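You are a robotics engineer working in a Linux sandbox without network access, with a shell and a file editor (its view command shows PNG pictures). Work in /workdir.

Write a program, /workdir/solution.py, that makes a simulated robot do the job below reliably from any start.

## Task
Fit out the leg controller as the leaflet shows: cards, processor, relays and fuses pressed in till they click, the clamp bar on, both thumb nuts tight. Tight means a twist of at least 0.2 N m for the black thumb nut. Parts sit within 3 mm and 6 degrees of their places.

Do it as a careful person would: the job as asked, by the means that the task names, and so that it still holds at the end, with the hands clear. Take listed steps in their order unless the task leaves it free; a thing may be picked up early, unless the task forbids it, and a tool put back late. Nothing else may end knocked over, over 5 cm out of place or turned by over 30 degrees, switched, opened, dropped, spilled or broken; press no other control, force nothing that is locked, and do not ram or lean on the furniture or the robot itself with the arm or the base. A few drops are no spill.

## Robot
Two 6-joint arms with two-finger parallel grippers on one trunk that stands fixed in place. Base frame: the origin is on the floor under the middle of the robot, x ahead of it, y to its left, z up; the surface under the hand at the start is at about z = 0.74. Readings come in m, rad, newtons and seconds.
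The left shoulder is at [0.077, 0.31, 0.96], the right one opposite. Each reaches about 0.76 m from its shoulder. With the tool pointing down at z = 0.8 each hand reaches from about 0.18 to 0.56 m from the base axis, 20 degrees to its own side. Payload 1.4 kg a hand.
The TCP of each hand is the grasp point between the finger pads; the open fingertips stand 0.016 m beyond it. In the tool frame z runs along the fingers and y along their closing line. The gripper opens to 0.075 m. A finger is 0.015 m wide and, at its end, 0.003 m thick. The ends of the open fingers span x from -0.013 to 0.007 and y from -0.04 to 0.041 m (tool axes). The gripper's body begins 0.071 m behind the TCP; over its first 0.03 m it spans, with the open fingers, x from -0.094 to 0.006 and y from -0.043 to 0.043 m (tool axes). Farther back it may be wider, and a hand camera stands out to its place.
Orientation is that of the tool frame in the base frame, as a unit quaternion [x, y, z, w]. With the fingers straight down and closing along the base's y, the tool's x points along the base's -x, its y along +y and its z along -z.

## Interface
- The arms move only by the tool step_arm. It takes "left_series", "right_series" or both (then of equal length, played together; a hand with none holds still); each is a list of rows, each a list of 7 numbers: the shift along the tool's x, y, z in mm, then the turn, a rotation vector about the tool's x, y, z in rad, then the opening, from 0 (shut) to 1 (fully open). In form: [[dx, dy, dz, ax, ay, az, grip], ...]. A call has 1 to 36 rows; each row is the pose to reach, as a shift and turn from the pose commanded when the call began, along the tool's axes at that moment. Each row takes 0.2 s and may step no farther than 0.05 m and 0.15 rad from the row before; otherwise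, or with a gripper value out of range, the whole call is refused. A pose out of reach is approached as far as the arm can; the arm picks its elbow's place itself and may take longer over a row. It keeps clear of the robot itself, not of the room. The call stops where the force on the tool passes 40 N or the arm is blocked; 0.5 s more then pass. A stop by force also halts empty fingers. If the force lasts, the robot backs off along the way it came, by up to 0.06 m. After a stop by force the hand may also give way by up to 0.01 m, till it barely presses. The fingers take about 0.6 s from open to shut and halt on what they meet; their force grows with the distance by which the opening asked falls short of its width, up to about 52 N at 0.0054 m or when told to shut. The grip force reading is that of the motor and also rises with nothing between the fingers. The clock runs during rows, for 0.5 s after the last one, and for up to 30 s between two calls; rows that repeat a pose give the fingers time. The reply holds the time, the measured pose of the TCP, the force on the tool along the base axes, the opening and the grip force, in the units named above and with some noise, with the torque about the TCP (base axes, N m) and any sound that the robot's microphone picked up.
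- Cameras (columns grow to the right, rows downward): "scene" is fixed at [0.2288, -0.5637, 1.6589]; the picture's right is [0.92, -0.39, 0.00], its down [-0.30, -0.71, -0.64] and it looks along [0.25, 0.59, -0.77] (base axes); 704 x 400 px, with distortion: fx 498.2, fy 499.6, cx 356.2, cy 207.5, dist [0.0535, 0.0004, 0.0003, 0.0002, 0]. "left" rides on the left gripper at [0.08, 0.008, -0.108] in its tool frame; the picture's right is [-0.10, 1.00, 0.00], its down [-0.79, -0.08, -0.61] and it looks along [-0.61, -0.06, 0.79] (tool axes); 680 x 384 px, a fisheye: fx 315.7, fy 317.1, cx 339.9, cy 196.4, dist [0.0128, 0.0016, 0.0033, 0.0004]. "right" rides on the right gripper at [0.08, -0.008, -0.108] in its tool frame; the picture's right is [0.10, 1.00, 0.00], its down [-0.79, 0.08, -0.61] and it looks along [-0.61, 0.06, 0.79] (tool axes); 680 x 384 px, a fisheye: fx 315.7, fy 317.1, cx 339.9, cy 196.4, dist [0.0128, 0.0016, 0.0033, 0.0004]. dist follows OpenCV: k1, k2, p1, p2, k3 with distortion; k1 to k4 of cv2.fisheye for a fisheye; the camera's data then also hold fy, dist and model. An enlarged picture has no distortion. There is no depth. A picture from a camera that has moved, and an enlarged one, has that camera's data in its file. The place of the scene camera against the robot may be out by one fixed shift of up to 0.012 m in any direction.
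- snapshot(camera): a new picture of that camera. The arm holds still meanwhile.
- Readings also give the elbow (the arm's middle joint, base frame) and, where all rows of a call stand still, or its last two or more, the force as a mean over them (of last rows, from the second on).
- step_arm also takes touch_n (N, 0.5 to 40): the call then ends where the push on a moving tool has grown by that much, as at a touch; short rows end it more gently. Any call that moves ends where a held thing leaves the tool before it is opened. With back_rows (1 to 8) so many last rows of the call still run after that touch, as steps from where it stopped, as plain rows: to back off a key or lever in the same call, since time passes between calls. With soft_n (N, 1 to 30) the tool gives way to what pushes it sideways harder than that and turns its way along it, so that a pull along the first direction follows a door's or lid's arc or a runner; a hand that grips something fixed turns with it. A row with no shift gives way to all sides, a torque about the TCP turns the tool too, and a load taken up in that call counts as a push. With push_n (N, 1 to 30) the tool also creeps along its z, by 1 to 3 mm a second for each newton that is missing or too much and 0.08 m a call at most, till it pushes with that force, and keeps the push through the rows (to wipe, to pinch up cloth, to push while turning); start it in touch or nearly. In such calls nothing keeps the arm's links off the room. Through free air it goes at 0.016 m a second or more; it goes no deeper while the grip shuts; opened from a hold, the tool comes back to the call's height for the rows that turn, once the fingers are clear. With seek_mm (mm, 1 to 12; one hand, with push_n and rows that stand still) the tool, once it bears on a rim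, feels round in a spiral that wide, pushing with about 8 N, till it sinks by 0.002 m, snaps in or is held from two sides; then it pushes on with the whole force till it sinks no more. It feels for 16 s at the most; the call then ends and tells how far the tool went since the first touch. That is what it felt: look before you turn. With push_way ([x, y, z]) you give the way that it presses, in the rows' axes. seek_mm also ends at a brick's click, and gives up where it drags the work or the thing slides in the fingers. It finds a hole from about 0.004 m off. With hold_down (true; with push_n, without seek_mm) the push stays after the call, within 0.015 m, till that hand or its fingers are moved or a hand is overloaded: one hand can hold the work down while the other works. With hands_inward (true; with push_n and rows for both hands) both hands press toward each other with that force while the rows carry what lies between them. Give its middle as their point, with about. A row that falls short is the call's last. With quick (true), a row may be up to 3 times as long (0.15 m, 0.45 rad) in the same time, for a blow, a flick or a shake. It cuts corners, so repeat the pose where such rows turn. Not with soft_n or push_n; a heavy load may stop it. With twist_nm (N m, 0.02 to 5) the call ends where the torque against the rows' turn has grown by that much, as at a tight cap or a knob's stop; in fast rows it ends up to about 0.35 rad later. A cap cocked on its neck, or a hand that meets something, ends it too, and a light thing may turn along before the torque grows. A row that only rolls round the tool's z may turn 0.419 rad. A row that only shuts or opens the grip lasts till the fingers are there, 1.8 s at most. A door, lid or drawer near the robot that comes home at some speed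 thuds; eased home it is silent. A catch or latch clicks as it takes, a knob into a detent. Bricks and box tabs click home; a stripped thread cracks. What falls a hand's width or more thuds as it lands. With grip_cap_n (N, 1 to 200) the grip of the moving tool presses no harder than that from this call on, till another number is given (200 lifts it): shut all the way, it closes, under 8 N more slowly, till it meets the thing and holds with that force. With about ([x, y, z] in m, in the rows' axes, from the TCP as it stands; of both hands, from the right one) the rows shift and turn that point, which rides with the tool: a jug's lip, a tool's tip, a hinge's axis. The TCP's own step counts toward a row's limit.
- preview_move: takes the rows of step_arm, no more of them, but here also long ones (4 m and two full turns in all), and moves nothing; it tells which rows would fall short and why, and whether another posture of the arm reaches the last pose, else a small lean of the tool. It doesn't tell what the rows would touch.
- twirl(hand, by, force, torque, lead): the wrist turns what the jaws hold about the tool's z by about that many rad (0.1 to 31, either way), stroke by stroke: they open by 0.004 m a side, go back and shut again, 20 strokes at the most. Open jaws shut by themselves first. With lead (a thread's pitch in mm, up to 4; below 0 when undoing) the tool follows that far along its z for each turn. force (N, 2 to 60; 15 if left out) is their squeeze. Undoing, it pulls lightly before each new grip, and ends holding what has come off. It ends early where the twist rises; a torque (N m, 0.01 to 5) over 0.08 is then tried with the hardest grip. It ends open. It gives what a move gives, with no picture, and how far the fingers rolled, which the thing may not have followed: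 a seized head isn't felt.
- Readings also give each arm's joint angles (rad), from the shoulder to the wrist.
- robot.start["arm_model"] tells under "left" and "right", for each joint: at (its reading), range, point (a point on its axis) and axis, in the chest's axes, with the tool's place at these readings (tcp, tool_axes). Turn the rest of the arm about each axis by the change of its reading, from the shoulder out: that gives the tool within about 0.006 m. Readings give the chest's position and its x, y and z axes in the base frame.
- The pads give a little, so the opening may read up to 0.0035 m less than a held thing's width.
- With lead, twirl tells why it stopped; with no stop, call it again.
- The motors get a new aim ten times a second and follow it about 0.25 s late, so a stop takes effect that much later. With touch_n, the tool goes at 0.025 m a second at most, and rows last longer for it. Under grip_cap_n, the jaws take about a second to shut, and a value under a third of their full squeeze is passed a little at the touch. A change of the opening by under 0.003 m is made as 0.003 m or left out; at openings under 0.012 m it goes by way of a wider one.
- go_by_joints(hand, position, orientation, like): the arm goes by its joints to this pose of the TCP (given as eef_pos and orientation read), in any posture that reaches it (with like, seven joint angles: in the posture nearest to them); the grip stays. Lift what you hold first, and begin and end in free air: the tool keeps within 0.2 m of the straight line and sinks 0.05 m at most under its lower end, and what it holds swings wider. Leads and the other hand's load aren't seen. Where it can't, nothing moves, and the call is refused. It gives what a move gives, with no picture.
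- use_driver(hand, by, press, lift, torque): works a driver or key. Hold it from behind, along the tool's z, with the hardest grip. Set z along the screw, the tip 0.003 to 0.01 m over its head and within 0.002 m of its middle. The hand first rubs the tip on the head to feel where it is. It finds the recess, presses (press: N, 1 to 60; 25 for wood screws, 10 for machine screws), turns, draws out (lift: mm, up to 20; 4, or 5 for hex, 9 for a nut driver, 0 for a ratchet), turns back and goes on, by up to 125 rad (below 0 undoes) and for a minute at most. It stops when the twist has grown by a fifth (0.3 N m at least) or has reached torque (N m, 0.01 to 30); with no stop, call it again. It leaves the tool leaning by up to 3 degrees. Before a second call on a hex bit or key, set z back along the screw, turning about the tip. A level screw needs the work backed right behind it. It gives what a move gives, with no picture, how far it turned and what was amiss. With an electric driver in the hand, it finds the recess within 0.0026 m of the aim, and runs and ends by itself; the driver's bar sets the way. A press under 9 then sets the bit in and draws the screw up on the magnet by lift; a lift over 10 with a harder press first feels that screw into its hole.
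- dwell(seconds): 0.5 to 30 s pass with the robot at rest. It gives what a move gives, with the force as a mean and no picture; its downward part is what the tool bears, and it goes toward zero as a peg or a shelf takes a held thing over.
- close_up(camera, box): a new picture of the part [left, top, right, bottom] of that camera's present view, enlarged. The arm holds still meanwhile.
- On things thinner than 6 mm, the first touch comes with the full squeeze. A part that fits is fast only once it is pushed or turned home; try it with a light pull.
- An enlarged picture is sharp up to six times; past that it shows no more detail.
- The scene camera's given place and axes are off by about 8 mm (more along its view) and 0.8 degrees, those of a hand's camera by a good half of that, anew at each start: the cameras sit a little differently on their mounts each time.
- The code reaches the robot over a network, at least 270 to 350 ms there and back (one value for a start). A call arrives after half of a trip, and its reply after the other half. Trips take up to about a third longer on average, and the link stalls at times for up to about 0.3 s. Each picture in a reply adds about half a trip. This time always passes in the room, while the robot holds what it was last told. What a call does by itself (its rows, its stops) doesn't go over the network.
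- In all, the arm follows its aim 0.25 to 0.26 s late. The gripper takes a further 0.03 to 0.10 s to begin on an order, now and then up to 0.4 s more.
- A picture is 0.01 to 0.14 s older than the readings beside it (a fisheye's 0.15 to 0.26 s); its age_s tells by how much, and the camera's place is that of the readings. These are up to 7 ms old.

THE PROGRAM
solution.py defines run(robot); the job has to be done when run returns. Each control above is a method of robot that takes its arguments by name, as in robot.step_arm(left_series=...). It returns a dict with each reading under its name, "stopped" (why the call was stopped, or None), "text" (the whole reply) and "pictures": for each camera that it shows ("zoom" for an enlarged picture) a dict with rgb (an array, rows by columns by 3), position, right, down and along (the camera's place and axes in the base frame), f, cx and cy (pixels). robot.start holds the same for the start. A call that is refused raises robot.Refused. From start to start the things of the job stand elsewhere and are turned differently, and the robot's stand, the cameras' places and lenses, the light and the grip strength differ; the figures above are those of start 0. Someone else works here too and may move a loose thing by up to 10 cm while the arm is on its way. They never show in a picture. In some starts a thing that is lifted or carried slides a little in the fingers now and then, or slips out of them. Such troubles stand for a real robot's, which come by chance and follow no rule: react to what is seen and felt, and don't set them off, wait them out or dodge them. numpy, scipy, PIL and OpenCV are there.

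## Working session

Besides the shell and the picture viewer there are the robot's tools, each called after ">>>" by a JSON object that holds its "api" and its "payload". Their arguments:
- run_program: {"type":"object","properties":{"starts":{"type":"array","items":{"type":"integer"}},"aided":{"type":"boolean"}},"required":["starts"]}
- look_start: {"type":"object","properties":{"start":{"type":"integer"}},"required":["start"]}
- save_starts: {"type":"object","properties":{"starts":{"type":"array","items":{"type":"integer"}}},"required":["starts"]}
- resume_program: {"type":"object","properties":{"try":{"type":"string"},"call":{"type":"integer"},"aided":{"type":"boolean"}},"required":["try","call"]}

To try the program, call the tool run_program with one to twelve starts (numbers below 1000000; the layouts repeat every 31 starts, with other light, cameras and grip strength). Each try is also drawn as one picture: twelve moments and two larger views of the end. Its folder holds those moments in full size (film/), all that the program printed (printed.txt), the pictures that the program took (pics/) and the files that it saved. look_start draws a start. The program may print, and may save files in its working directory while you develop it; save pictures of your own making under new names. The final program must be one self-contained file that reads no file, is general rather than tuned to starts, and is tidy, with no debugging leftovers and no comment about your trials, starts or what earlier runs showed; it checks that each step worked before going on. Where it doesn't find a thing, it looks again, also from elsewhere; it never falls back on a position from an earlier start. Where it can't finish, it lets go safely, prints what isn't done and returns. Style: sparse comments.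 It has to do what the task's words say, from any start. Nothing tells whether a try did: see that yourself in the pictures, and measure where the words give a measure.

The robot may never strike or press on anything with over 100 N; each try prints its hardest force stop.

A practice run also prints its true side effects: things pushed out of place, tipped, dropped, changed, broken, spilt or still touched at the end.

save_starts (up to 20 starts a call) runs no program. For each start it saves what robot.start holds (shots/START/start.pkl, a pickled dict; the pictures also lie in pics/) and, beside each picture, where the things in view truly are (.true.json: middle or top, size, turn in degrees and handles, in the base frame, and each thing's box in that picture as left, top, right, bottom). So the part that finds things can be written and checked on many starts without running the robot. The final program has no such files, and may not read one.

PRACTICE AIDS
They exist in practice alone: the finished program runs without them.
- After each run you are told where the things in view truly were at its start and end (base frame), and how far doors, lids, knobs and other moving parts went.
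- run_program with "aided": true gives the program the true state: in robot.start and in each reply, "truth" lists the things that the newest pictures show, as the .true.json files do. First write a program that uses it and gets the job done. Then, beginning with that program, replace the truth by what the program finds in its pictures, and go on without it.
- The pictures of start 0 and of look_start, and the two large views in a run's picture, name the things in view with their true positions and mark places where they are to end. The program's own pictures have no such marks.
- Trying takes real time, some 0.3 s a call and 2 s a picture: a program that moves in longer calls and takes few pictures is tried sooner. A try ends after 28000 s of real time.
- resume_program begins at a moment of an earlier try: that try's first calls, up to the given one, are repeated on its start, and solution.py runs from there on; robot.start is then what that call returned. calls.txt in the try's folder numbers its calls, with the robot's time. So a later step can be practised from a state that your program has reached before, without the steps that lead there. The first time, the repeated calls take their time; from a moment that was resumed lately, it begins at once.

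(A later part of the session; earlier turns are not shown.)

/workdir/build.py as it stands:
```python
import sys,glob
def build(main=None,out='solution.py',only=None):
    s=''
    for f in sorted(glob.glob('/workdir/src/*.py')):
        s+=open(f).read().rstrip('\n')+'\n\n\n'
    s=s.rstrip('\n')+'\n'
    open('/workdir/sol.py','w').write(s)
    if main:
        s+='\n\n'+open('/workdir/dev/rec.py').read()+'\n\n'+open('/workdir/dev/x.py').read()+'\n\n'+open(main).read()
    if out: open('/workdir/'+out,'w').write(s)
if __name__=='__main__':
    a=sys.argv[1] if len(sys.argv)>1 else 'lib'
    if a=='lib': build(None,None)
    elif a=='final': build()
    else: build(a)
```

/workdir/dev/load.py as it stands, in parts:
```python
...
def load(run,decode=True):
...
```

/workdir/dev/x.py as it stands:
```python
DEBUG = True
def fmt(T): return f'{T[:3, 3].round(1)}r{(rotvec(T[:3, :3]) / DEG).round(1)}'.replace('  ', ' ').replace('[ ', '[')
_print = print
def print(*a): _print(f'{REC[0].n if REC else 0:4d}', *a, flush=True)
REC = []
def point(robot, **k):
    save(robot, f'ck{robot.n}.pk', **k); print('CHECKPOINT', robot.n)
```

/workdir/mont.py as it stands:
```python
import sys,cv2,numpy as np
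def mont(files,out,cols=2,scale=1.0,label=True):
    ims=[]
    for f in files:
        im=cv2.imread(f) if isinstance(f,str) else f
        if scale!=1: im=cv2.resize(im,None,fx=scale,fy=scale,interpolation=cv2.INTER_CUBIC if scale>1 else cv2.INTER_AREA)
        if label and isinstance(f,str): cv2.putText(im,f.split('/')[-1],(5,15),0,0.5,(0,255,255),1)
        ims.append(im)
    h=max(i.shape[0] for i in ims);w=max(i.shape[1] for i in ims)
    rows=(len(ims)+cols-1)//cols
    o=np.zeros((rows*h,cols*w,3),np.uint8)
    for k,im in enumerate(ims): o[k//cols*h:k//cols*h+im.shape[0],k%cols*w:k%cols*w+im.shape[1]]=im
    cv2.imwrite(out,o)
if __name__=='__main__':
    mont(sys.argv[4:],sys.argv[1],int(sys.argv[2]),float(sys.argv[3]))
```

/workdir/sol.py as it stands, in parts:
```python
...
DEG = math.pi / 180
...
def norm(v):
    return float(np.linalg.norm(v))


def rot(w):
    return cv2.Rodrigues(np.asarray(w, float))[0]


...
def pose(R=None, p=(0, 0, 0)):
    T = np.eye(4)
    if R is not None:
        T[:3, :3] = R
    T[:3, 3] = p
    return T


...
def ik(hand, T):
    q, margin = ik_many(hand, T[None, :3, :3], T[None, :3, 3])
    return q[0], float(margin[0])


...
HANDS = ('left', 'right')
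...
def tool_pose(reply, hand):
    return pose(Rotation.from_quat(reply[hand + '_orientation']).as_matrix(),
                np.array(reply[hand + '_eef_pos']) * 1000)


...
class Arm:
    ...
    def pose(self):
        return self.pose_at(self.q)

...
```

```bash
cd /workdir; cut -c1-220 runs/020_start0/printed.txt | head -150; echo ------; cut -c1-220 runs/020_start9/printed.txt | head -80
```

```text
  33    holder motor card [470. 414. 775.] 0.54
  33    holder motor card [470. 358. 775.] 0.51
  33    holder motor card [470. 302. 775.] 0.02
  33    holder motor card [470. 246. 775.] 0.0
  33    holder processor [ 554. -154.  764.] 0.56
  33    holder relay [ 553. -231.  770.] 0.0
  33    holder relay [ 553. -303.  770.] 0.0
  33    holder red fuse [ 467. -141.  768.] 0.0
  33    holder red fuse [ 467. -197.  768.] 0.0
  33    holder red fuse [ 466. -253.  768.] 0.0
  33    holder red fuse [ 466. -309.  768.] 0.0
  33    holder orange fuse [ 467. -141.  768.] 0.0
  33    holder orange fuse [ 467. -197.  768.] 0.0
  33    holder orange fuse [ 466. -253.  768.] 0.0
  33    holder orange fuse [ 466. -309.  768.] 0.0
  33    holder green fuse [ 467. -141.  768.] 0.0
  33    holder green fuse [ 467. -197.  768.] 0.0
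  33    holder green fuse [ 466. -253.  768.] 0.0
  33    holder green fuse [ 466. -309.  768.] 0.0
  33    holder yellow fuse [ 467. -141.  768.] 0.0
  33    holder yellow fuse [ 467. -197.  768.] 0.0
  33    holder yellow fuse [ 466. -253.  768.] 0.0
  33    holder yellow fuse [ 466. -309.  768.] 0.0
  33    cand purple [510. 296. 757.] 0.83 3 [0.68]
  33    cand purple [438. 209. 753.] 0.63 3 [0.53]
  33    cand red [ 510. -224.  758.] 0.86 3 [0.66]
  33    cand blue [ 409. -274.  756.] 0.88 3 [0.67]
  33    cand blue [ 432. -368.  759.] 0.87 3 [0.39]
  33    cand orange [ 594. -318.  754.] 0.85 3 [0.66]
  33    cand green [ 440. -174.  755.] 0.84 3 [0.62]
  33    cand yellow [ 640. -260.  759.] 0.46 2 [0.59]
  33    cand dark [579. 407. 761.] 0.87 3 [0.62]
  33    cand dark [645. 342. 754.] 0.78 3 [0.64]
  38     inspect processor 0.63 0.6 [554.1 -153.8 758.7]r[-0.1 -0.2 -90.4] 1 [ 0.2 -0.7 -0.9]
  38   plan processor 7.1 ('right', '[1.7 4. 24.9]r[-0. -150.  -0.]', np.float64(26.0), '[558.1 -155.4 783.5]r[-110.9 -110.2 -29.6]')
  40     sight 0.86 118 0.84 824 [-0.1  0.5  1.1] 0.2
  42     sight 0.83 121 0.81 739 [ 0.1 -0.3  0.1] 0.5
  46     shut 25.2 26.0
  49     hold 0.73 0.47 [0.2 -0.  0.1]r[-0.5 -1. -0.6] 25.2
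  49   bring right inf 6.9 ('[-1.8 0.  0.4]r[155.9  0.  90. ]', '[491.1 98.5 850.4]r[52.4 -48. -74.4]')
  49       way [ 33. -11.]
  51     hold 0.65 0.38 [0. -0. -0.1]r[-0.2 -0.  0.1] 25.2
  51       way [14. -2.]
  53     sight 0.65 135 0.82 617 [ 0.1 -0.2 -0.4] 0.3
  55     sight 0.71 131 0.81 611 [-0.3  0.3  0.1] 0.1
  58     shut 52.9 54.0
  63     hold 0.69 0.53 [0.1 0. 0.4]r[-0.1 -0.2 -0.1] 52.9
  63   bring left 2.0 2.0 False
  63       way [118.  65.  49.  31.  -2.]
  66     hold 0.59 0.48 [0.1 0.1 -0.2]r[0.1 -0.1 -0.1] 52.9
  66     offset [-1. -7.2 49.6]r[-2. -0.7 -0.7]
  68     hold 0.6 0.48 [0.  0. -0.1]r[0.1 0. 0. ] 52.9
  68     offset [-2.2 -9.4 50.7]r[0. -1.9 -1. ]
  68 CHECKPOINT 68
  68 LEAN 61 [-1.8 -0.1 -0.7]r[-156.1  -0.4 -89.5]
  73   want [ 0. -0.] land [-3.3 -10.9 54.5]r[0.8 -3.9 -1. ] push [-2.2 -10.9 51.5]r[0.5 -2.3 -0.9] 
  80   want [-0. -0.] land [-3.8 -11.8 54.2]r[-2.8 -3.2 -1.6] push [-2.1 -14.  49. ]r[-0.2 -1. -1.6] 
  87   want [1.6 2.1] land [-4. -8.7 57. ]r[-7.3 -2.8 -2. ] push [-2.7 -15.1 49.9]r[-0.1 -1.5 -1.8] 
  94   want [0.5 1.1] land [-4.4 -8.8 56.9]r[-7. -3.1 -2.1] push [-2.7 -15.2 48.8]r[-0.6 -0.9 -2. ] 
 101   want [0.2 2.2] land [-4.7 -9. 57.2]r[-7.2 -3. -2.1] push [-3.3 -15.4 49.8]r[-0.4 -1.4 -2. ] 
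 108   want [ 1.6 -2.5] land [-4.5 -10.6 55.6]r[-5.8 -2.7 -2.4] push [-2.7 -14.6 48.5]r[-0.2 -0.7 -1.6] 
 115   want [ 1.8 -2.3] land [-4.3 -10.3 55.6]r[-5.7 -3. -2.1] push [-2.5 -14.6 48.1]r[-0.1 -0.7 -1.5] 
 120 [-4.7 -9.4 56.7]r[-6.5 -3.2 -2.1]
 122   force 4 [-6.42  3.51 19.77] [-3.8 -14.9 51.4]r[-0.6 -2. -1.9] 73 
 124   force 6 [-5.06  1.73 22.1 ] [-2.9 -14.5 49. ]r[-0.3 -1.1 -1.4] 83 
 126   force 8 [-4.09  1.65 24.11] [-2.1 -14.6 47.3]r[-0.2 -0.5 -1.6] 94 
 128   force 10 [-4.48  4.61 26.1 ] [-1.6 -15.  46.2]r[0.  0.4 -1.4] 105 
 130   force 12 [-2.59 -0.15 27.95] [-1.3 -15.3 45.5]r[0.2 0.5 -1.7] 117 
 132   force 14 [-3.07  2.   29.86] [-0.9 -15.6 44.6]r[0.4 0.8 -1.7] 130 
 134   force 16 [-1.37  0.38 30.68] [-0.6 -16.3 43.3]r[0.6 1.4 -2. ] 136 
 135 the left arm was stopped: stopped in row 7 (left hand): the arm was blocked (hand on something outside); the commanded pose is now the measured one
 138 time 170 22
 143     inspect relay 0.55 0.47 [421. -372.2 750.4]r[-124.  -7.8 -124.2] 118 [-3.6 -6.8 -5.7]
 143   plan relay 3.2 ('right', '[14.2 0. -2.3]r[142.8  0. -109.6]', np.float64(28.0), '[418.6 -372.4 764.6]r[ 9.5 -164.8  2. ]')
 145     sight 0.69 176 0.91 820 [0.2 1.3 0.5] 2.1
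 147     sight 0.72 175 0.91 835 [ 0.1  0.2 -0.4] 0.9
 152     shut 27.0 28.0
 155     hold 0.7 0.62 [1.1 -0.2 -2. ]r[0. -1.6 -0.1] 27.0
 155   bring right 2.8 2.8 False
 155       way [63. 27.  3.  8. -2.]
 157     hold 0.55 0.3 [-0.7 0.  0.5]r[0.3 -1.7 0. ] 27.0
 157     offset [-11.1  5.1 83.5]r[0.6 2.4 -0.2]
~~~~~^^^^^^^^^^^^
  File "solution.py", line 2194, in hover
    arm.line(self.tool_at(part, seat, [0, 0, travel + 6]), 3, hold=2)
    ~~~~~~~~^^^^^^^^^^^^^^^^^^^^^^^^^^^^^^^^^^^^^^^^^^^^^^^^^^^^^^^^^
  File "solution.py", line 1092, in line
    self.play(self.straight(goal, pace) + [goal] * hold, **options)
    ~~~~~~~~~^^^^^^^^^^^^^^^^^^^^^^^^^^^^^^^^^^^^^^^^^^^^^^^^^^^^^^
  File "solution.py", line 1082, in play
    raise Trouble(f"the {self.hand} arm was stopped: {reply['stopped']}")
<run_path>.Trouble: the right arm was stopped: stopped in row 6 (right hand): the force on the tool passed its limit at 42 N (the readings are from after the stop); the commanded pose is now the measured one

------
  33    holder motor card [493. 407. 775.] 0.46
  33    holder motor card [494. 351. 775.] 0.37
  33    holder motor card [494. 295. 775.] 0.41
  33    holder motor card [495. 239. 775.] 0.39
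  33    holder processor [ 557. -162.  764.] 0.0
  33    holder relay [ 556. -239.  770.] 0.0
  33    holder relay [ 556. -311.  770.] 0.0
  33    holder red fuse [ 470. -149.  768.] 0.0
  33    holder red fuse [ 469. -205.  768.] 0.0
  33    holder red fuse [ 469. -261.  768.] 0.0
  33    holder red fuse [ 469. -317.  768.] 0.0
  33    holder orange fuse [ 470. -149.  768.] 0.0
  33    holder orange fuse [ 469. -205.  768.] 0.0
  33    holder orange fuse [ 469. -261.  768.] 0.0
  33    holder orange fuse [ 469. -317.  768.] 0.0
  33    holder green fuse [ 470. -149.  768.] 0.0
  33    holder green fuse [ 469. -205.  768.] 0.0
  33    holder green fuse [ 469. -261.  768.] 0.0
  33    holder green fuse [ 469. -317.  768.] 0.0
  33    holder yellow fuse [ 470. -149.  768.] 0.0
  33    holder yellow fuse [ 469. -205.  768.] 0.0
  33    holder yellow fuse [ 469. -261.  768.] 0.0
  33    holder yellow fuse [ 469. -317.  768.] 0.0
  33    cand red [ 458. -232.  757.] 0.86 3 [0.04, 0.64]
  33    cand red [ 534. -225.  764.] 0.47 3 [0.24]
  33    cand red [ 527. -189.  767.] 0.44 3 [0.05]
  33    cand red [ 540. -189.  751.] 0.42 3 [0.09]
  33    cand red [ 548. -226.  748.] 0.38 3 [0.05]
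  33    cand red [ 529. -203.  766.] 0.3 3 [0.45]
  33    cand blue [ 514. -316.  759.] 0.88 3 [0.75]
  33    cand blue [ 560. -379.  761.] 0.85 3 [0.65]
  33    cand orange [ 478. -377.  750.] 0.81 3 [0.76]
  33    cand green [490. -99. 753.] 0.67 3 [0.6]
  33    cand yellow [ 449. -290.  756.] 0.8 3 [0.5]
  33    cand dark [602. 318. 758.] 0.88 3 [0.67]
  33    cand dark [608. 416. 757.] 0.85 3 [0.63]
  38     inspect processor 0.66 0.57 [534.8 -205.7 760. ]r[ 7.  -5.9 -170. ] 1 [ 0.5 -0.6 -1.4]
  38   plan processor 0.7 ('right', '[5.8 4. 20.1]r[173.9  0. -46.6]', np.float64(26.0), '[527.9 -209.3 779.9]r[-13.9 144.8 -1.7]')
  40     sight 0.64 181 0.85 589 [0.2 0.5 0.1] 0.2
  42     sight 0.73 169 0.86 529 [-0.1 -0.   0.2] 0.2
ck (most recent call last):
  File "solution.py", line 2323, in run
    seats = F.free_seats(kind); part = F.fetch(kind, seats); seat = F.bring(part, seats); F.hover(part, seat); arm = part.arm
                                       ~~~~~~~^^^^^^^^^^^^^
  File "solution.py", line 2155, in fetch
    self.pick(part, arm, grasp)
    ~~~~~~~~~^^^^^^^^^^^^^^^^^^
  File "solution.py", line 2098, in pick
    part.T = self.close_in(arm, part, part.T, grasp, way, 4)
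             ~~~~~~~~~~~~~^^^^^^^^^^^^^^^^^^^^^^^^^^^^^^^^^^
  File "solution.py", line 2027, in close_in
    raise Trouble(f'the fingers did not get round the {kind.name}')
<run_path>.Trouble: the fingers did not get round the processor
```

View /workdir/runs/020_start0/film.png

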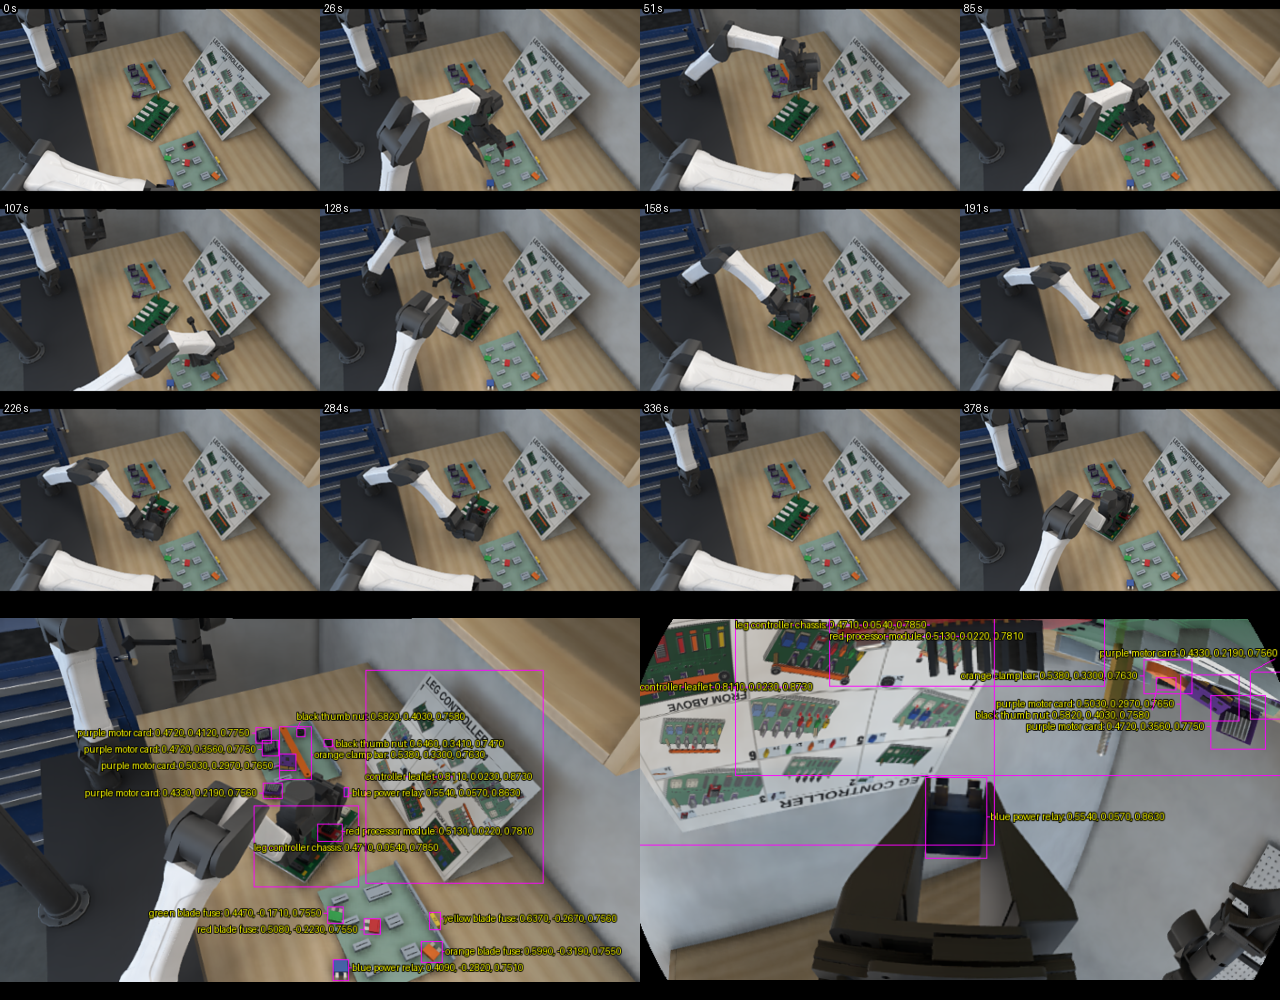

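```bash
cd /workdir; cat dev/show.py; cat dev/feas.py; tail -8 runs/020_start9/calls.txt | cut -c1-300; ls runs/020_start9/pics | tail -5; python3 -m dev.show 020_start9 3 520 36 38 40 42
```

```text
from dev.load import *
run=sys.argv[1]; ns=[int(a) for a in sys.argv[4:]]; cols=int(sys.argv[2]); sz=int(sys.argv[3])
import glob
run=glob.glob(f'/workdir/runs/{run}*')[0].split('/')[-1]
L=[(n,list(r['pictures'].values())[0]) for n,name,k,r in load(run,False) if name in('close_up','snapshot')]
if not ns: print([n for n,_ in L]); sys.exit()
ims=[]
for n in ns:
    m,p=min(L,key=lambda a:abs(a[0]-n-.1)); im=rgb(p)
    ims.append(lab(cv2.resize(im,(sz,sz*im.shape[0]//im.shape[1]),interpolation=cv2.INTER_AREA),m))
mont(ims,'/workdir/tmp/a.png',cols)
from dev.off import *
import json,pickle
class A0(Arm):
    def __init__(s,hand): s.hand=hand; s.estimate=Estimate(); s.slack=0
arms=[A0(h) for h in HANDS]
for k in KINDS:
    t=time.time(); g=grasps_of(k); print(k.name,len(g),len(np.unique(g.sort)),np.bincount(g.sort//48000),round(time.time()-t,1))
for s in range(31):
    T=json.load(open(f'shots/{s}/pics/000_scene.true.json')); T=T if isinstance(T,list) else T['things']
    c=[t for t in T if 'chassis' in t['name']]
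    if not c: print(s,'none'); continue
    c=c[0]; C=pose(rot(EZ*c['yaw']*DEG),[c['centre'][0]*1000,c['centre'][1]*1000,TABLE]); things=[(CHASSIS,C)]; out=[]; t=time.time()
    for k in KINDS:
        for seat in k.seats:
            H=Heights(things); g=grasps_of(k); r=[]
            for a in arms:
                cost=seat_costs(a,H,k,C@seat,g); i=np.unravel_index(cost.argmin(),cost.shape)
                r.append((cost[i],math.acos(np.clip(-(C@seat@k.symmetries[i[0]]@g.T[i[1]])[2,2],-1,1))/DEG))
            out.append('/'.join('-' if not np.isfinite(x[0]) else f'{x[0]:.0f}' for x in r)+f'@{min(r)[1]:.0f}')
            things.append((k.model,C@seat))
    print(s,C[:2,3].round(),c['yaw'],' '.join(out),round(time.time()-t))
36 83.2 s close_up
37 90.2 s step_arm
38 90.6 s close_up
39 98.0 s step_arm
40 98.3 s close_up
41 101.0 s step_arm
42 101.3 s close_up
43 104.5 s step_arm
048_zoom.png
051_zoom.json
051_zoom.png
053_zoom.json
053_zoom.png
```

View /workdir/tmp/a.png

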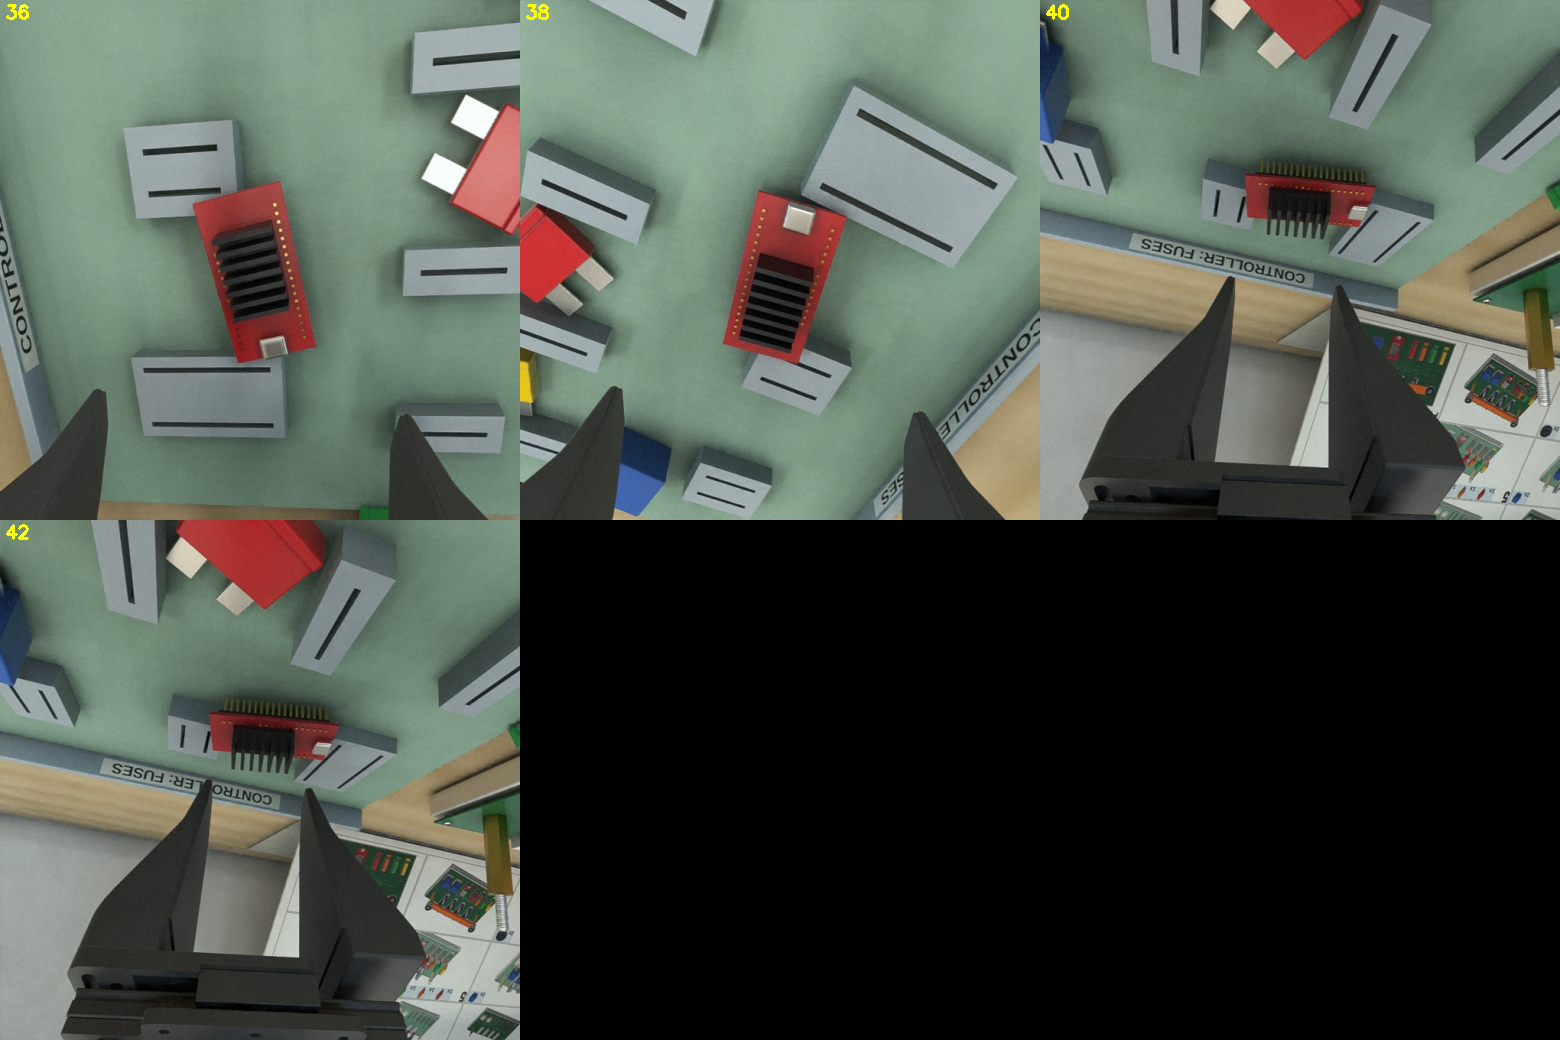

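```bash
cd /workdir; cat dev/load.py; python3 - <<'E'
from dev.load import *
for n,name,k,r in load('020_start9',False):
    if n>=39: print(n,name,r.get('stopped'),r.get('right_eef_pos'),r.get('right_contact_force'),r.get('right_finger_gap'), (k.get('right_series') or [[]])[-1])
E
```

```text
import pickle,cv2,numpy as np,sys
sys.path.insert(0,'/workdir')
from mont import mont
np.set_printoptions(precision=2, suppress=True, linewidth=170)
def load(run,decode=True):
    out=[];f=open(f'/workdir/runs/{run}/log.pk','rb')
    while True:
        try: n,name,k,r=pickle.load(f)
        except Exception: break
        if decode:
          for p in r.get('pictures',{}).values():
            if 'png' in p: p['rgb']=cv2.imdecode(p['png'],1)[...,::-1].copy()
        out.append((n,name,k,r))
    return out
def rgb(p):
    if 'rgb' not in p: p['rgb']=cv2.imdecode(p['png'],1)[...,::-1].copy()
    return p['rgb']
def lab(im,t):
    im=np.ascontiguousarray(im[...,::-1]).copy(); cv2.putText(im,str(t),(5,18),0,0.6,(0,255,255),2); return im
def partviews(run):
    out=[];nm=None
    for n,name,k,r in load(run,False):
        if name=='note': nm=k
        elif name=='close_up' and nm: out.append((nm,n,r['pictures']['zoom'],r.get('truth')))
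    return out
39 step_arm None [0.5264, -0.2061, 0.8209] [0.4, -0.2, -1.0] 0.0399 [5.890644612632343, -5.587744036848505, 21.098994682380066, -0.43024908689994734, -0.471152745308758, -1.3955176207104643, 0.5333333333333333]
40 close_up None None None None []
41 step_arm None [0.53, -0.2033, 0.8021] [0.2, 0.4, 0.7] 0.0399 [12.514026046202503, 2.8718840238739745, 22.194979733928847, -0.006725123062419534, -0.00206150643145208, -0.0026334493921846567, 0.5333333333333333]
42 close_up None None None None []
43 step_arm None [0.5303, -0.2045, 0.7842] [-1.1, -0.6, 2.4] 0.0399 [11.574851950527204, -0.8794179474986663, 16.27171608330002, -0.0013109269321187002, -0.002815196125913243, 0.0004478498534754233, 0.5333333333333333]
```

```bash
cd /workdir; ls runs/020_start9/film runs/020_start9 runs/020_start0/film; python3 - <<'E'
from dev.load import *
import glob
fs=sorted(glob.glob('runs/020_start9/film/*'))
print([(f.split('/')[-1],cv2.imread(f).shape) for f in fs if f.endswith('png')])
E
```

```text
runs/020_start0/film:
00_0s.png
01_26s.png
02_51s.png
03_85s.png
04_107s.png
05_128s.png
06_158s.png
07_191s.png
08_226s.png
09_284s.png
10_336s.png
11_378s.png

runs/020_start9:
calls.txt
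film
film.png
log.pk
pics
printed.txt
solution.py

runs/020_start9/film:
00_0s.png
01_10s.png
02_18s.png
03_33s.png
04_42s.png
05_50s.png
06_57s.png
07_64s.png
08_78s.png
09_98s.png
10_105s.png
11_105s.png
[('00_0s.png', (400, 640, 3)), ('01_10s.png', (400, 640, 3)), ('02_18s.png', (400, 640, 3)), ('03_33s.png', (400, 640, 3)), ('04_42s.png', (400, 640, 3)), ('05_50s.png', (400, 640, 3)), ('06_57s.png', (400, 640, 3)), ('07_64s.png', (400, 640, 3)), ('08_78s.png', (400, 640, 3)), ('09_98s.png', (400, 640, 3)), ('10_105s.png', (400, 640, 3)), ('11_105s.png', (400, 640, 3))]
```

View /workdir/runs/020_start9/film.png

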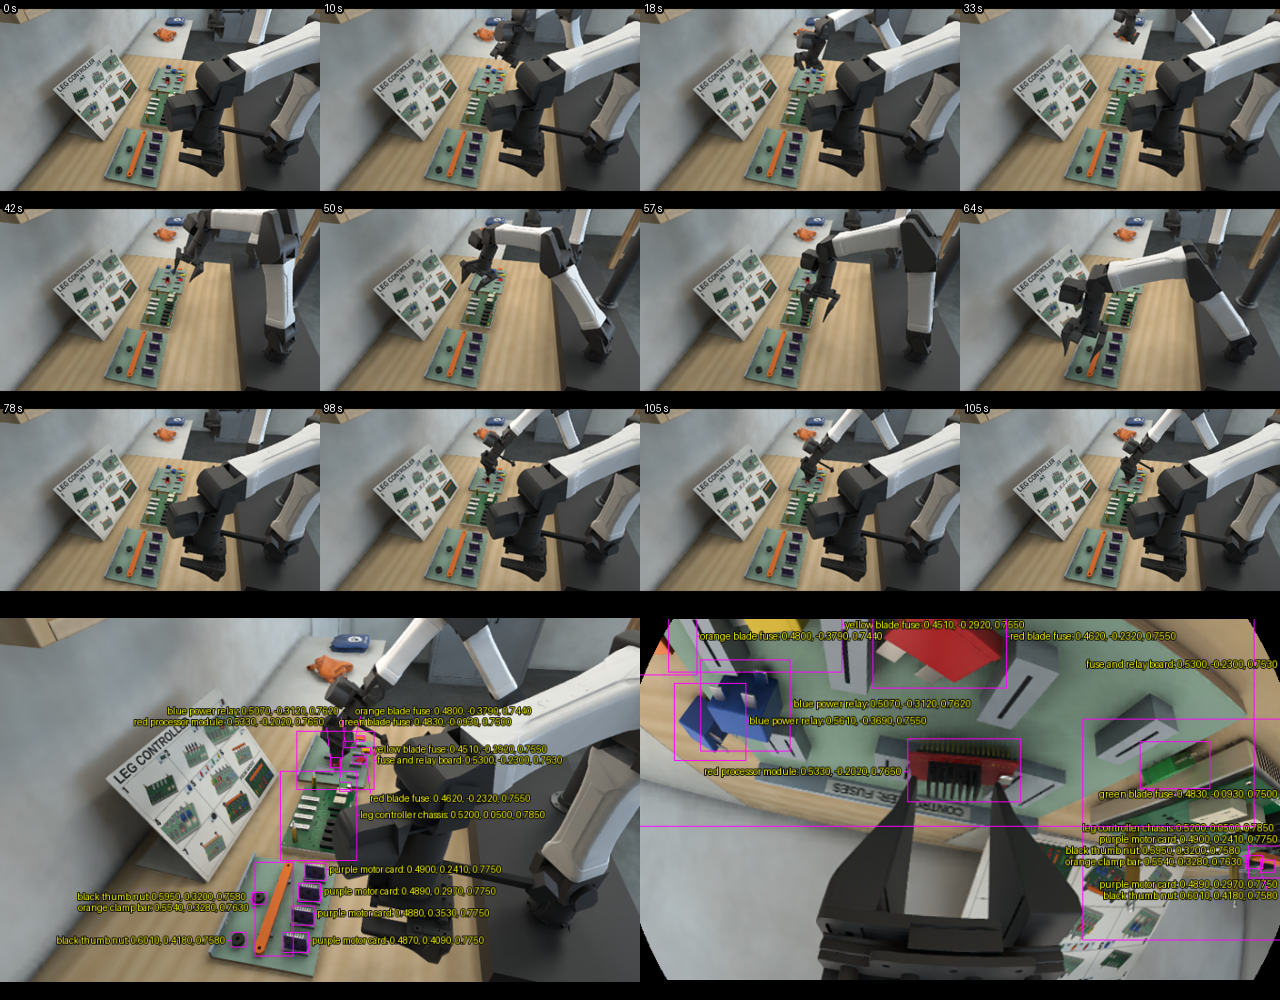

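```bash
cd /workdir; export OMP_NUM_THREADS=1 OPENBLAS_NUM_THREADS=1; python3 build.py; head -12 dev/off.py; cat > dev/lag.py <<'E'
from dev.load import *
from sol import *
def moves(run):
    L=load(run,False); aim={h:tool_pose(L[0][3],h) for h in HANDS}; rd=dict(aim); out=[]
    for n,name,k,r in L:
        if name!='step_arm': continue
        for h in HANDS:
            rows=k.get(h+'_series')
            if not rows: continue
            A=[aim[h]@pose(rot(x[3:6]),x[:3]) for x in rows]
            R=tool_pose(r,h)
            out.append(dict(n=n,h=h,qa=np.array([ik(h,a)[0] for a in [aim[h]]+A]),q0=ik(h,rd[h])[0],q=ik(h,R)[0],A=[aim[h]]+A,R=R,f=np.array(r[h+'_contact_force']),gap=r[h+'_finger_gap'],stop=r['stopped']))
            aim[h]=R if r['stopped'] else A[-1]; rd[h]=R
    return out
if __name__=='__main__':
  for run in sys.argv[1:]:
    for m in moves(run):
        step=np.abs(np.diff(m['qa'],axis=0)).max()
        mv=m['qa'][-1]-m['qa'][0]
        if 0<step<0.04 and np.abs(mv).max()>0.01 and norm(m['A'][-1][:3,3]-m['R'][:3,3])<14:
            print(m['n'],m['h'][0],len(m['qa'])-1,'aimmove',(mv/DEG).round(1),'lag',((m['qa'][-1]-m['q'])/DEG).round(2),'mm',(m['A'][-1][:3,3]-m['R'][:3,3]).round(1))
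E
python3 -m dev.lag 019_start0 | head -60; python3 -m dev.lag 019_start9 020_start9| head -50
```

```text
from dev.vis import *
import time,glob
class Fake:
    def __init__(s,run):
        s.L=[e for e in load(run,False) if e[1]!='note']; s.start=s.L[0][3]; s.i=1
    def nextpic(s):
        j=s.i
        while j<len(s.L) and s.L[j][1]!='close_up': j+=1
        return j
    def step_arm(s,**k):
        return s.L[s.nextpic()-1][3]
    def close_up(s,**k):
40 l 8 aimmove [-0.1  2.9  1.5 -4.4 -0.1  0.1] lag [-0.09  0.19  0.4  -0.41  0.07  0.17] mm [-1.1 -0.5 -2.8]
42 l 12 aimmove [ 0.   2.3  1.3 -3.6 -0.  -0.1] lag [-0.    0.18  0.5  -0.42  0.1   0.08] mm [-2.   0.2 -3. ]
43 l 5 aimmove [-0.2 -0.1  0.7 -0.6  0.  -0.2] lag [-0.07  0.01  0.34 -0.41  0.11 -0.07] mm [-0.6 -0.2 -1.2]
44 l 4 aimmove [-0.1  0.1 -0.6  0.5  0.  -0.1] lag [-0.07  0.1  -0.2   0.03  0.11 -0.08] mm [ 0.8 -0.2  0.1]
47 l 9 aimmove [ 0.1 -4.9 -3.4  8.3 -0.2  0.2] lag [ 0.07 -0.54 -0.26  0.31 -0.17  0.22] mm [1.6 0.1 4.6]
52 l 9 aimmove [-1.   1.9  1.5 -3.3  0.3 -0.8] lag [-0.21  0.35 -0.08  0.03  0.3  -0.28] mm [-0.8 -0.4 -2.4]
54 l 4 aimmove [ 0.   0.3  0.3 -0.6 -0.   0. ] lag [-0.26  0.31  0.14 -0.09  0.36 -0.36] mm [-1.5 -0.3 -3. ]
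55 l 5 aimmove [-0.1  0.   0.6 -0.7  0.  -0.1] lag [-0.16  0.17  0.06  0.04  0.28 -0.26] mm [-1.   0.1 -1.7]
58 l 11 aimmove [ 0.   1.1  0.4 -1.6 -0.1  0.1] lag [-0.1   0.88 -0.13 -0.54  0.05 -0.09] mm [ 0.3 -0.9 -5.8]
60 l 18 aimmove [ 0.2 -2.   3.6 -1.7  0.3 -0. ] lag [0.1  0.18 1.04 0.24 0.21 0.14] mm [-6.2  5.1 -5.5]
65 l 18 aimmove [-0.  -4.2 -2.4  0.4 -3.7 -0. ] lag [ 0.04  0.38  0.12 -0.22  0.38 -0.06] mm [ 0.   1.6 -3.4]
67 l 9 aimmove [-0.1 -3.8 -3.8  7.4 -0.1 -0.1] lag [ 0.06 -0.26 -0.75  0.53  0.04  0.06] mm [ 2.5 -0.8  4.9]
77 l 7 aimmove [-0.1  2.3  2.4 -5.  -0.1  0.2] lag [-0.08  0.28 -0.19  0.02 -0.05 -0.12] mm [ 0.5 -0.7 -1.2]
79 l 11 aimmove [ 0.   2.2  1.3 -3.5 -0.   0. ] lag [-0.02  0.46  0.15 -0.28 -0.13  0.04] mm [-1.  -0.7 -3.9]
80 l 7 aimmove [-0.3  0.3  0.5 -0.8  0.  -0.3] lag [-0.1   0.43  0.14 -0.16 -0.19 -0.29] mm [-1.5 -1.6 -3.7]
84 l 9 aimmove [ 0.1 -5.  -3.2  8.   0.1  0.3] lag [-0.08 -0.41 -0.19  0.02  0.01 -0.  ] mm [ 2.1 -0.2  3.6]
89 l 9 aimmove [-0.4  1.5  2.  -3.6  0.6 -0.2] lag [-0.06  0.32 -0.04  0.06  0.18 -0.24] mm [-0.6  0.3 -2.3]
93 l 10 aimmove [ 0.   0.8  0.7 -1.4 -0.  -0. ] lag [ 0.12  0.52  0.56 -0.69 -0.23  0.05] mm [-1.5  1.  -5.9]
95 l 18 aimmove [ 0.1 -2.   3.8 -1.8  0.1  0.1] lag [ 0.14  0.4   1.08  0.57 -0.07  0.13] mm [-8.7  5.1 -7.1]
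99 l 9 aimmove [-0.1  1.2 -5.4  4.2  0.  -0.2] lag [-0.02  0.33 -0.66  0.66  0.17 -0.14] mm [0.4 0.2 0.1]
100 l 4 aimmove [-0.1 -0.3  1.2 -0.9 -0.   0. ] lag [-0.09  0.08  0.11  0.1   0.15 -0.11] mm [-1.3  0.2 -1.1]
102 l 4 aimmove [-0.1  0.1 -0.6  0.5  0.  -0.1] lag [-0.12  0.06 -0.52  0.5   0.07 -0.14] mm [ 0.4 -1.   1.7]
104 l 13 aimmove [-0.   1.1  0.8 -1.9 -0.1  0. ] lag [-0.09  0.73  0.1  -0.39  0.09 -0.06] mm [-1.1  0.  -5.8]
106 l 18 aimmove [ 0.1 -2.1  3.9 -1.9  0.1  0.1] lag [-0.06  0.49  0.83  0.73  0.1  -0.03] mm [-8.6  3.9 -6.9]
110 l 9 aimmove [-0.   1.3 -5.4  4.2 -0.  -0.1] lag [-0.01  0.    0.14 -0.01 -0.11 -0.14] mm [-0.8 -0.1 -0.5]
111 l 4 aimmove [-0.  -0.3  1.1 -0.9 -0.   0. ] lag [ 0.   -0.15  0.77 -0.4  -0.15 -0.06] mm [-2.4  0.6 -1.9]
112 l 5 aimmove [-0.1 -0.4  1.1 -0.8  0.  -0.1] lag [-0.11 -0.52  0.69 -0.27 -0.14 -0.18] mm [-1.9 -0.6  1.1]
113 l 6 aimmove [-0.1 -0.1 -0.6  0.7  0.  -0.1] lag [-0.19 -0.33 -0.03  0.26 -0.14 -0.25] mm [-0.8 -1.7  2.7]
114 l 4 aimmove [-0.1  0.2 -0.7  0.5  0.  -0.1] lag [-0.07 -0.26 -0.38  0.21 -0.14 -0.17] mm [ 1.5 -1.8  3.5]
115 l 14 aimmove [ 0.1  1.6  0.1 -1.7 -0.   0.2] lag [ 0.09  0.75  0.07 -0.84 -0.27  0.11] mm [ 0.9 -0.5 -5.7]
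117 l 18 aimmove [ 1.  -1.9  3.5 -1.8  0.1  1. ] lag [ 0.28  0.01  1.3  -0.29  0.6   0.34] mm [-4.4  6.4 -5.7]
122 l 19 aimmove [ 0.  -4.3 -2.6  0.6 -3.9 -0.1] lag [-0.02  0.34  0.22 -0.4   0.16  0.09] mm [-0.5  0.6 -3.5]
124 l 9 aimmove [-0.  -3.8 -3.7  7.  -0.2 -0. ] lag [ 0.06 -0.55 -0.14  0.13 -0.08  0.05] mm [ 1.4 -0.4  4.7]
133 l 7 aimmove [ 0.5  2.5  0.7 -3.6  0.6  0.9] lag [ 0.06  0.22  0.6  -0.45  0.4   0.2 ] mm [-1.5  2.  -3.5]
135 l 12 aimmove [ 1.1  2.3 -0.2 -2.2 -0.1  0.9] lag [ 0.11 -0.15  0.76 -0.58  0.21  0.33] mm [-1.   1.8 -1.6]
136 l 5 aimmove [ 0.2 -0.2  0.9 -0.8  0.   0.2] lag [ 0.27 -0.3   1.49 -1.08  0.22  0.37] mm [-2.3  3.3 -3.3]
137 l 5 aimmove [ 0.2 -0.3  1.  -0.8  0.   0.2] lag [ 0.39  0.06  1.22 -0.83  0.21  0.31] mm [-3.1  4.2 -4.7]
138 l 4 aimmove [ 0.1 -0.1  0.7 -0.6  0.   0.1] lag [ 0.45  0.25  1.17 -0.85  0.21  0.22] mm [-3.4  4.6 -6. ]
140 l 9 aimmove [-0.3 -4.3 -3.5  7.1 -0.2 -0. ] lag [-0.04 -0.41 -0.48  0.45  0.13 -0.08] mm [ 1.6 -0.2  5.1]
147 r 11 aimmove [ 4.5  4.1 -6.8 -0.3 -4.4  2.8] lag [ 0.27  0.35 -0.29  0.08 -0.59 -0.02] mm [ 0.7  2.2 -2.2]
149 r 12 aimmove [ 2.1  2.  -3.8  1.  -2.1  1. ] lag [ 0.12  0.67 -0.43  0.11 -0.15  0.34] mm [ 0.4  1.1 -4. ]
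150 r 8 aimmove [ 0.2  0.8 -0.2 -0.7 -0.2  0.1] lag [ 0.14  0.51 -0.47 -0.2  -0.05  0.29] mm [ 0.4  1.5 -1.6]
155 l 10 aimmove [ 6.9 -7.6  8.6  1.9 -6.4  3.2] lag [ 0.16 -0.22 -0.12  0.58 -0.33  0.16] mm [-0.2  0.7  0.6]
164 l 10 aimmove [-4.7 -0.9  5.7 -9.7 -2.6 -6.7] lag [-0.08 -0.52  0.46 -0.24 -0.36 -0.15] mm [-0.5 -0.8  2.4]
166 l 11 aimmove [-2.7 -0.3  2.8 -6.  -1.5 -3.8] lag [-0.29 -0.38  0.38 -0.58 -0.52 -0.22] mm [ 0.  -2.1  2. ]
167 l 6 aimmove [-0.4 -0.3 -0.  -0.4 -0.2 -0.8] lag [-0.18 -0.47  0.24 -0.33 -0.54 -0.09] mm [ 0.5 -1.4  3.2]
179 l 9 aimmove [ 0.   2.2  1.8 -4.6 -0.1  0.1] lag [-0.09  0.1   0.45 -0.67  0.    0.11] mm [-0.6 -0.4 -2.1]
181 l 4 aimmove [-0.1  0.3  0.4 -0.8 -0.  -0. ] lag [-0.04  0.11 -0.1   0.17 -0.06  0.2 ] mm [-0.4 -0.3 -0.5]
185 l 12 aimmove [ 0.1  1.5  0.3 -1.5  0.   0.2] lag [-0.06  0.9  -0.2  -0.01 -0.06  0.23] mm [-0.9 -0.1 -5.6]
190 l 30 aimmove [-0.  -4.5 -3.1 -7.9 -2.8 -0.3] lag [0.03 0.49 0.09 0.3  0.38 0.12] mm [-2.1  2.4 -4.7]
192 l 9 aimmove [-0.1 -5.  -3.6  8.1 -0.4  0. ] lag [ 0.09 -0.37 -0.17 -0.03 -0.11  0.18] mm [ 1.9 -0.3  3.7]
7 r 8 aimmove [-1.4  3.6  3.5  6.4  2.   1.9] lag [-0.14  0.42 -0.04  0.34  0.33  0.07] mm [-1.2 -1.1 -2.7]
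40 l 8 aimmove [-0.1  3.8  1.  -5.2  0.4 -0.3] lag [-0.08  0.17  0.51 -0.61  0.15  0.02] mm [-1.4  0.1 -2.9]
42 l 11 aimmove [-0.1  2.6  1.2 -3.8  0.1 -0. ] lag [-0.1   0.34  0.26 -0.36  0.29 -0.08] mm [-1.3  0.2 -3.1]
43 l 6 aimmove [-0.   0.2  0.5 -0.8  0.  -0. ] lag [-0.14  0.33  0.15 -0.24  0.31 -0.12] mm [-1.1 -0.1 -2.7]
45 l 9 aimmove [ 0.  -6.1 -3.2  9.1 -0.   0.1] lag [ 0.07 -0.45 -0.32  0.42  0.04 -0.02] mm [1.5 0.4 4.3]
50 l 9 aimmove [ 0.2  1.4  1.8 -3.4 -0.3 -0.2] lag [ 0.1   0.06  0.8  -0.8  -0.12 -0.11] mm [-0.9  0.9 -3.9]
52 l 3 aimmove [ 0.1  0.6 -0.6  0.4 -0.2 -0.1] lag [ 0.17  0.46 -0.23 -0.04 -0.07 -0.16] mm [ 0.7  1.1 -2.8]
56 l 10 aimmove [-0.1  0.9  0.4 -1.2  0.1 -0.2] lag [-0.03  0.7   0.19 -0.72  0.09 -0.3 ] mm [-0.  -0.2 -6.4]
58 l 18 aimmove [-1.3  0.3 -0.5  0.1  0.5 -1. ] lag [-0.38  0.72 -0.07 -0.44 -0.61 -0.78] mm [-1.8 -5.7 -5.7]
60 l 20 aimmove [ 0.5 -2.3  4.3 -1.9 -0.5  0.5] lag [-0.01 -0.06  0.74  1.14 -0.94 -0.25] mm [-8.9  0.6 -5.1]
65 l 34 aimmove [-0.2 -5.7 -3.5 -6.5  1.8  0.2] lag [-0.16  0.23  0.06  0.57  0.21 -0.08] mm [-3.4  0.4 -3.1]
67 l 9 aimmove [ 0.1 -3.5 -3.5  6.3 -0.1 -0. ] lag [-0.08 -0.48 -0.33  0.46  0.08 -0.14] mm [ 0.7 -0.9  5.6]
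76 l 7 aimmove [ 0.1  2.6  2.3 -5.3 -0.1 -0.1] lag [ 0.17  0.26  0.52 -0.67 -0.05 -0.24] mm [-1.6  0.5 -3.6]
78 l 12 aimmove [-0.   2.6  1.2 -3.8  0.   0.1] lag [ 0.17  0.21  0.29 -0.34 -0.06 -0.04] mm [-1.5  0.7 -2.5]
81 l 9 aimmove [-0.2 -5.9 -3.3  8.9  0.1 -0.1] lag [ 0.07 -0.55 -0.13 -0.02 -0.09 -0.01] mm [2.  0.8 4.7]
86 l 9 aimmove [-0.   1.7  1.2 -2.6 -0.1 -0.4] lag [ 0.    0.67 -0.4  -0.01  0.22 -0.3 ] mm [ 0.6  0.2 -4. ]
88 l 4 aimmove [-0.1  0.1  0.5 -0.7  0.   0. ] lag [-0.    0.28 -0.19 -0.18  0.21 -0.21] mm [ 1.1 -0.  -1.4]
92 l 12 aimmove [ 0.   0.8  0.9 -1.7 -0.   0.2] lag [ 0.03  0.71 -0.12 -0.27 -0.15 -0.06] mm [-0.3 -0.1 -5.7]
97 l 34 aimmove [ 0.1 -5.8 -3.6 -6.1  1.7  0.3] lag [-0.06  0.1   0.37  0.3   0.01  0.09] mm [-3.4  1.1 -3.3]
99 l 9 aimmove [-0.  -3.  -4.1  6.4  0.1 -0.2] lag [-0.04 -0.54 -0.2   0.27  0.13 -0.08] mm [ 0.9 -0.5  5.8]
108 l 7 aimmove [-0.1  2.9  2.2 -5.4 -0.1 -0.1] lag [-0.16  0.22  0.11 -0.19  0.09 -0.19] mm [-0.6 -1.1 -1.8]
110 l 12 aimmove [ 0.   2.9  0.9 -3.5  0.1  0. ] lag [-0.04  0.16  0.11 -0.32 -0.06 -0.16] mm [ 0.1 -0.6 -1.2]
113 l 9 aimmove [ 0.1 -6.1 -2.9  8.9  0.   0.3] lag [ 0.   -0.55 -0.04 -0.11  0.01 -0.  ] mm [1.9 0.  4.2]
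118 l 9 aimmove [ 0.2  1.1  2.3 -3.5 -0.2 -0.1] lag [ 0.12 -0.37  1.09 -1.02 -0.01 -0.19] mm [ 0.6  0.9 -1.2]
123 l 10 aimmove [-0.   0.6  0.8 -1.3  0.  -0.1] lag [ 0.03  0.1   0.97 -0.66  0.13  0.12] mm [-1.7  1.8 -5.5]
128 l 34 aimmove [ 0.  -6.2 -3.1 -6.1  1.8  0.2] lag [-0.07  0.15  0.24  0.37 -0.15  0.04] mm [-3.2  0.6 -3.2]
130 l 9 aimmove [ 0.  -2.1 -5.5  7.1  0.2 -0.1] lag [-0.12 -0.28 -0.89  0.65  0.1  -0.15] mm [ 1.2 -1.8  6.9]
139 l 7 aimmove [-0.2  4.4  0.8 -5.8 -0.6 -0.1] lag [-0.15  0.19  0.45 -0.8  -0.01 -0.13] mm [-0.6 -1.4 -1.9]
141 l 11 aimmove [ 0.   3.6  1.2 -5.3 -0.  -0.1] lag [-0.09  0.14  0.46 -0.5   0.11 -0.13] mm [-1.9 -0.7 -2.2]
142 l 5 aimmove [-0.1  0.2  0.5 -0.8  0.1 -0.1] lag [-0.19  0.11  0.56 -0.57  0.18 -0.2 ] mm [-2.2 -1.4 -2.2]
146 l 9 aimmove [ 0.2 -8.1 -2.2 10.1 -0.2  0.2] lag [ 0.11 -0.54 -0.3   0.14 -0.19  0.11] mm [2.7 0.8 5.2]
151 l 9 aimmove [-0.1  1.9  0.6 -2.3 -0.1 -0.5] lag [-0.04  0.48 -0.16 -0.06  0.14 -0.49] mm [-0.2 -0.2 -3.6]
153 l 4 aimmove [-0.1  0.1  0.7 -1.3  0.3  0.1] lag [-0.12  0.28  0.28 -0.81  0.47 -0.38] mm [ 0.5 -0.5 -2.6]
157 l 10 aimmove [-0.   1.   0.3 -1.2 -0.   0.1] lag [-0.1   0.85 -0.2  -0.45  0.2  -0.02] mm [-0.  -0.5 -6.2]
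159 l 18 aimmove [-0.4 -1.5  2.4  0.  -0.1 -0.8] lag [-0.38 -0.04  0.59  1.36 -0.17 -0.47] mm [-8.7  0.6 -5.9]
163 l 8 aimmove [ 0.5 -0.  -2.7  1.9 -0.2  0.7] lag [-0.1  -0.12  0.58 -0.97 -0.11  0.12] mm [ 0.1 -1.5 -0.5]
164 l 4 aimmove [ 0.3  0.2  0.4 -0.7  0.  -0. ] lag [ 0.09  0.13  0.2  -0.53  0.11  0.13] mm [ 1.   0.9 -1.3]
167 l 9 aimmove [-0.   0.9  0.1 -1.   0.   0. ] lag [ 0.02  0.9  -0.19 -0.65  0.23 -0.  ] mm [ 1.1  0.2 -6.3]
7 r 8 aimmove [-1.4  3.6  3.5  6.4  2.   1.9] lag [-0.11  0.43 -0.11  0.44  0.22  0.26] mm [-1.3 -1.1 -2.3]
41 r 8 aimmove [ 0.1  3.5  1.1 -4.7  0.3 -0.1] lag [-0.11  0.48  0.19 -0.51  0.44 -0.27] mm [-0.6  0.  -4. ]
43 r 11 aimmove [-0.3  2.6  1.2 -3.9  0.2 -0.2] lag [-0.18  0.81  0.06 -0.51  0.44 -0.2 ] mm [-0.9 -0.6 -6. ]
```

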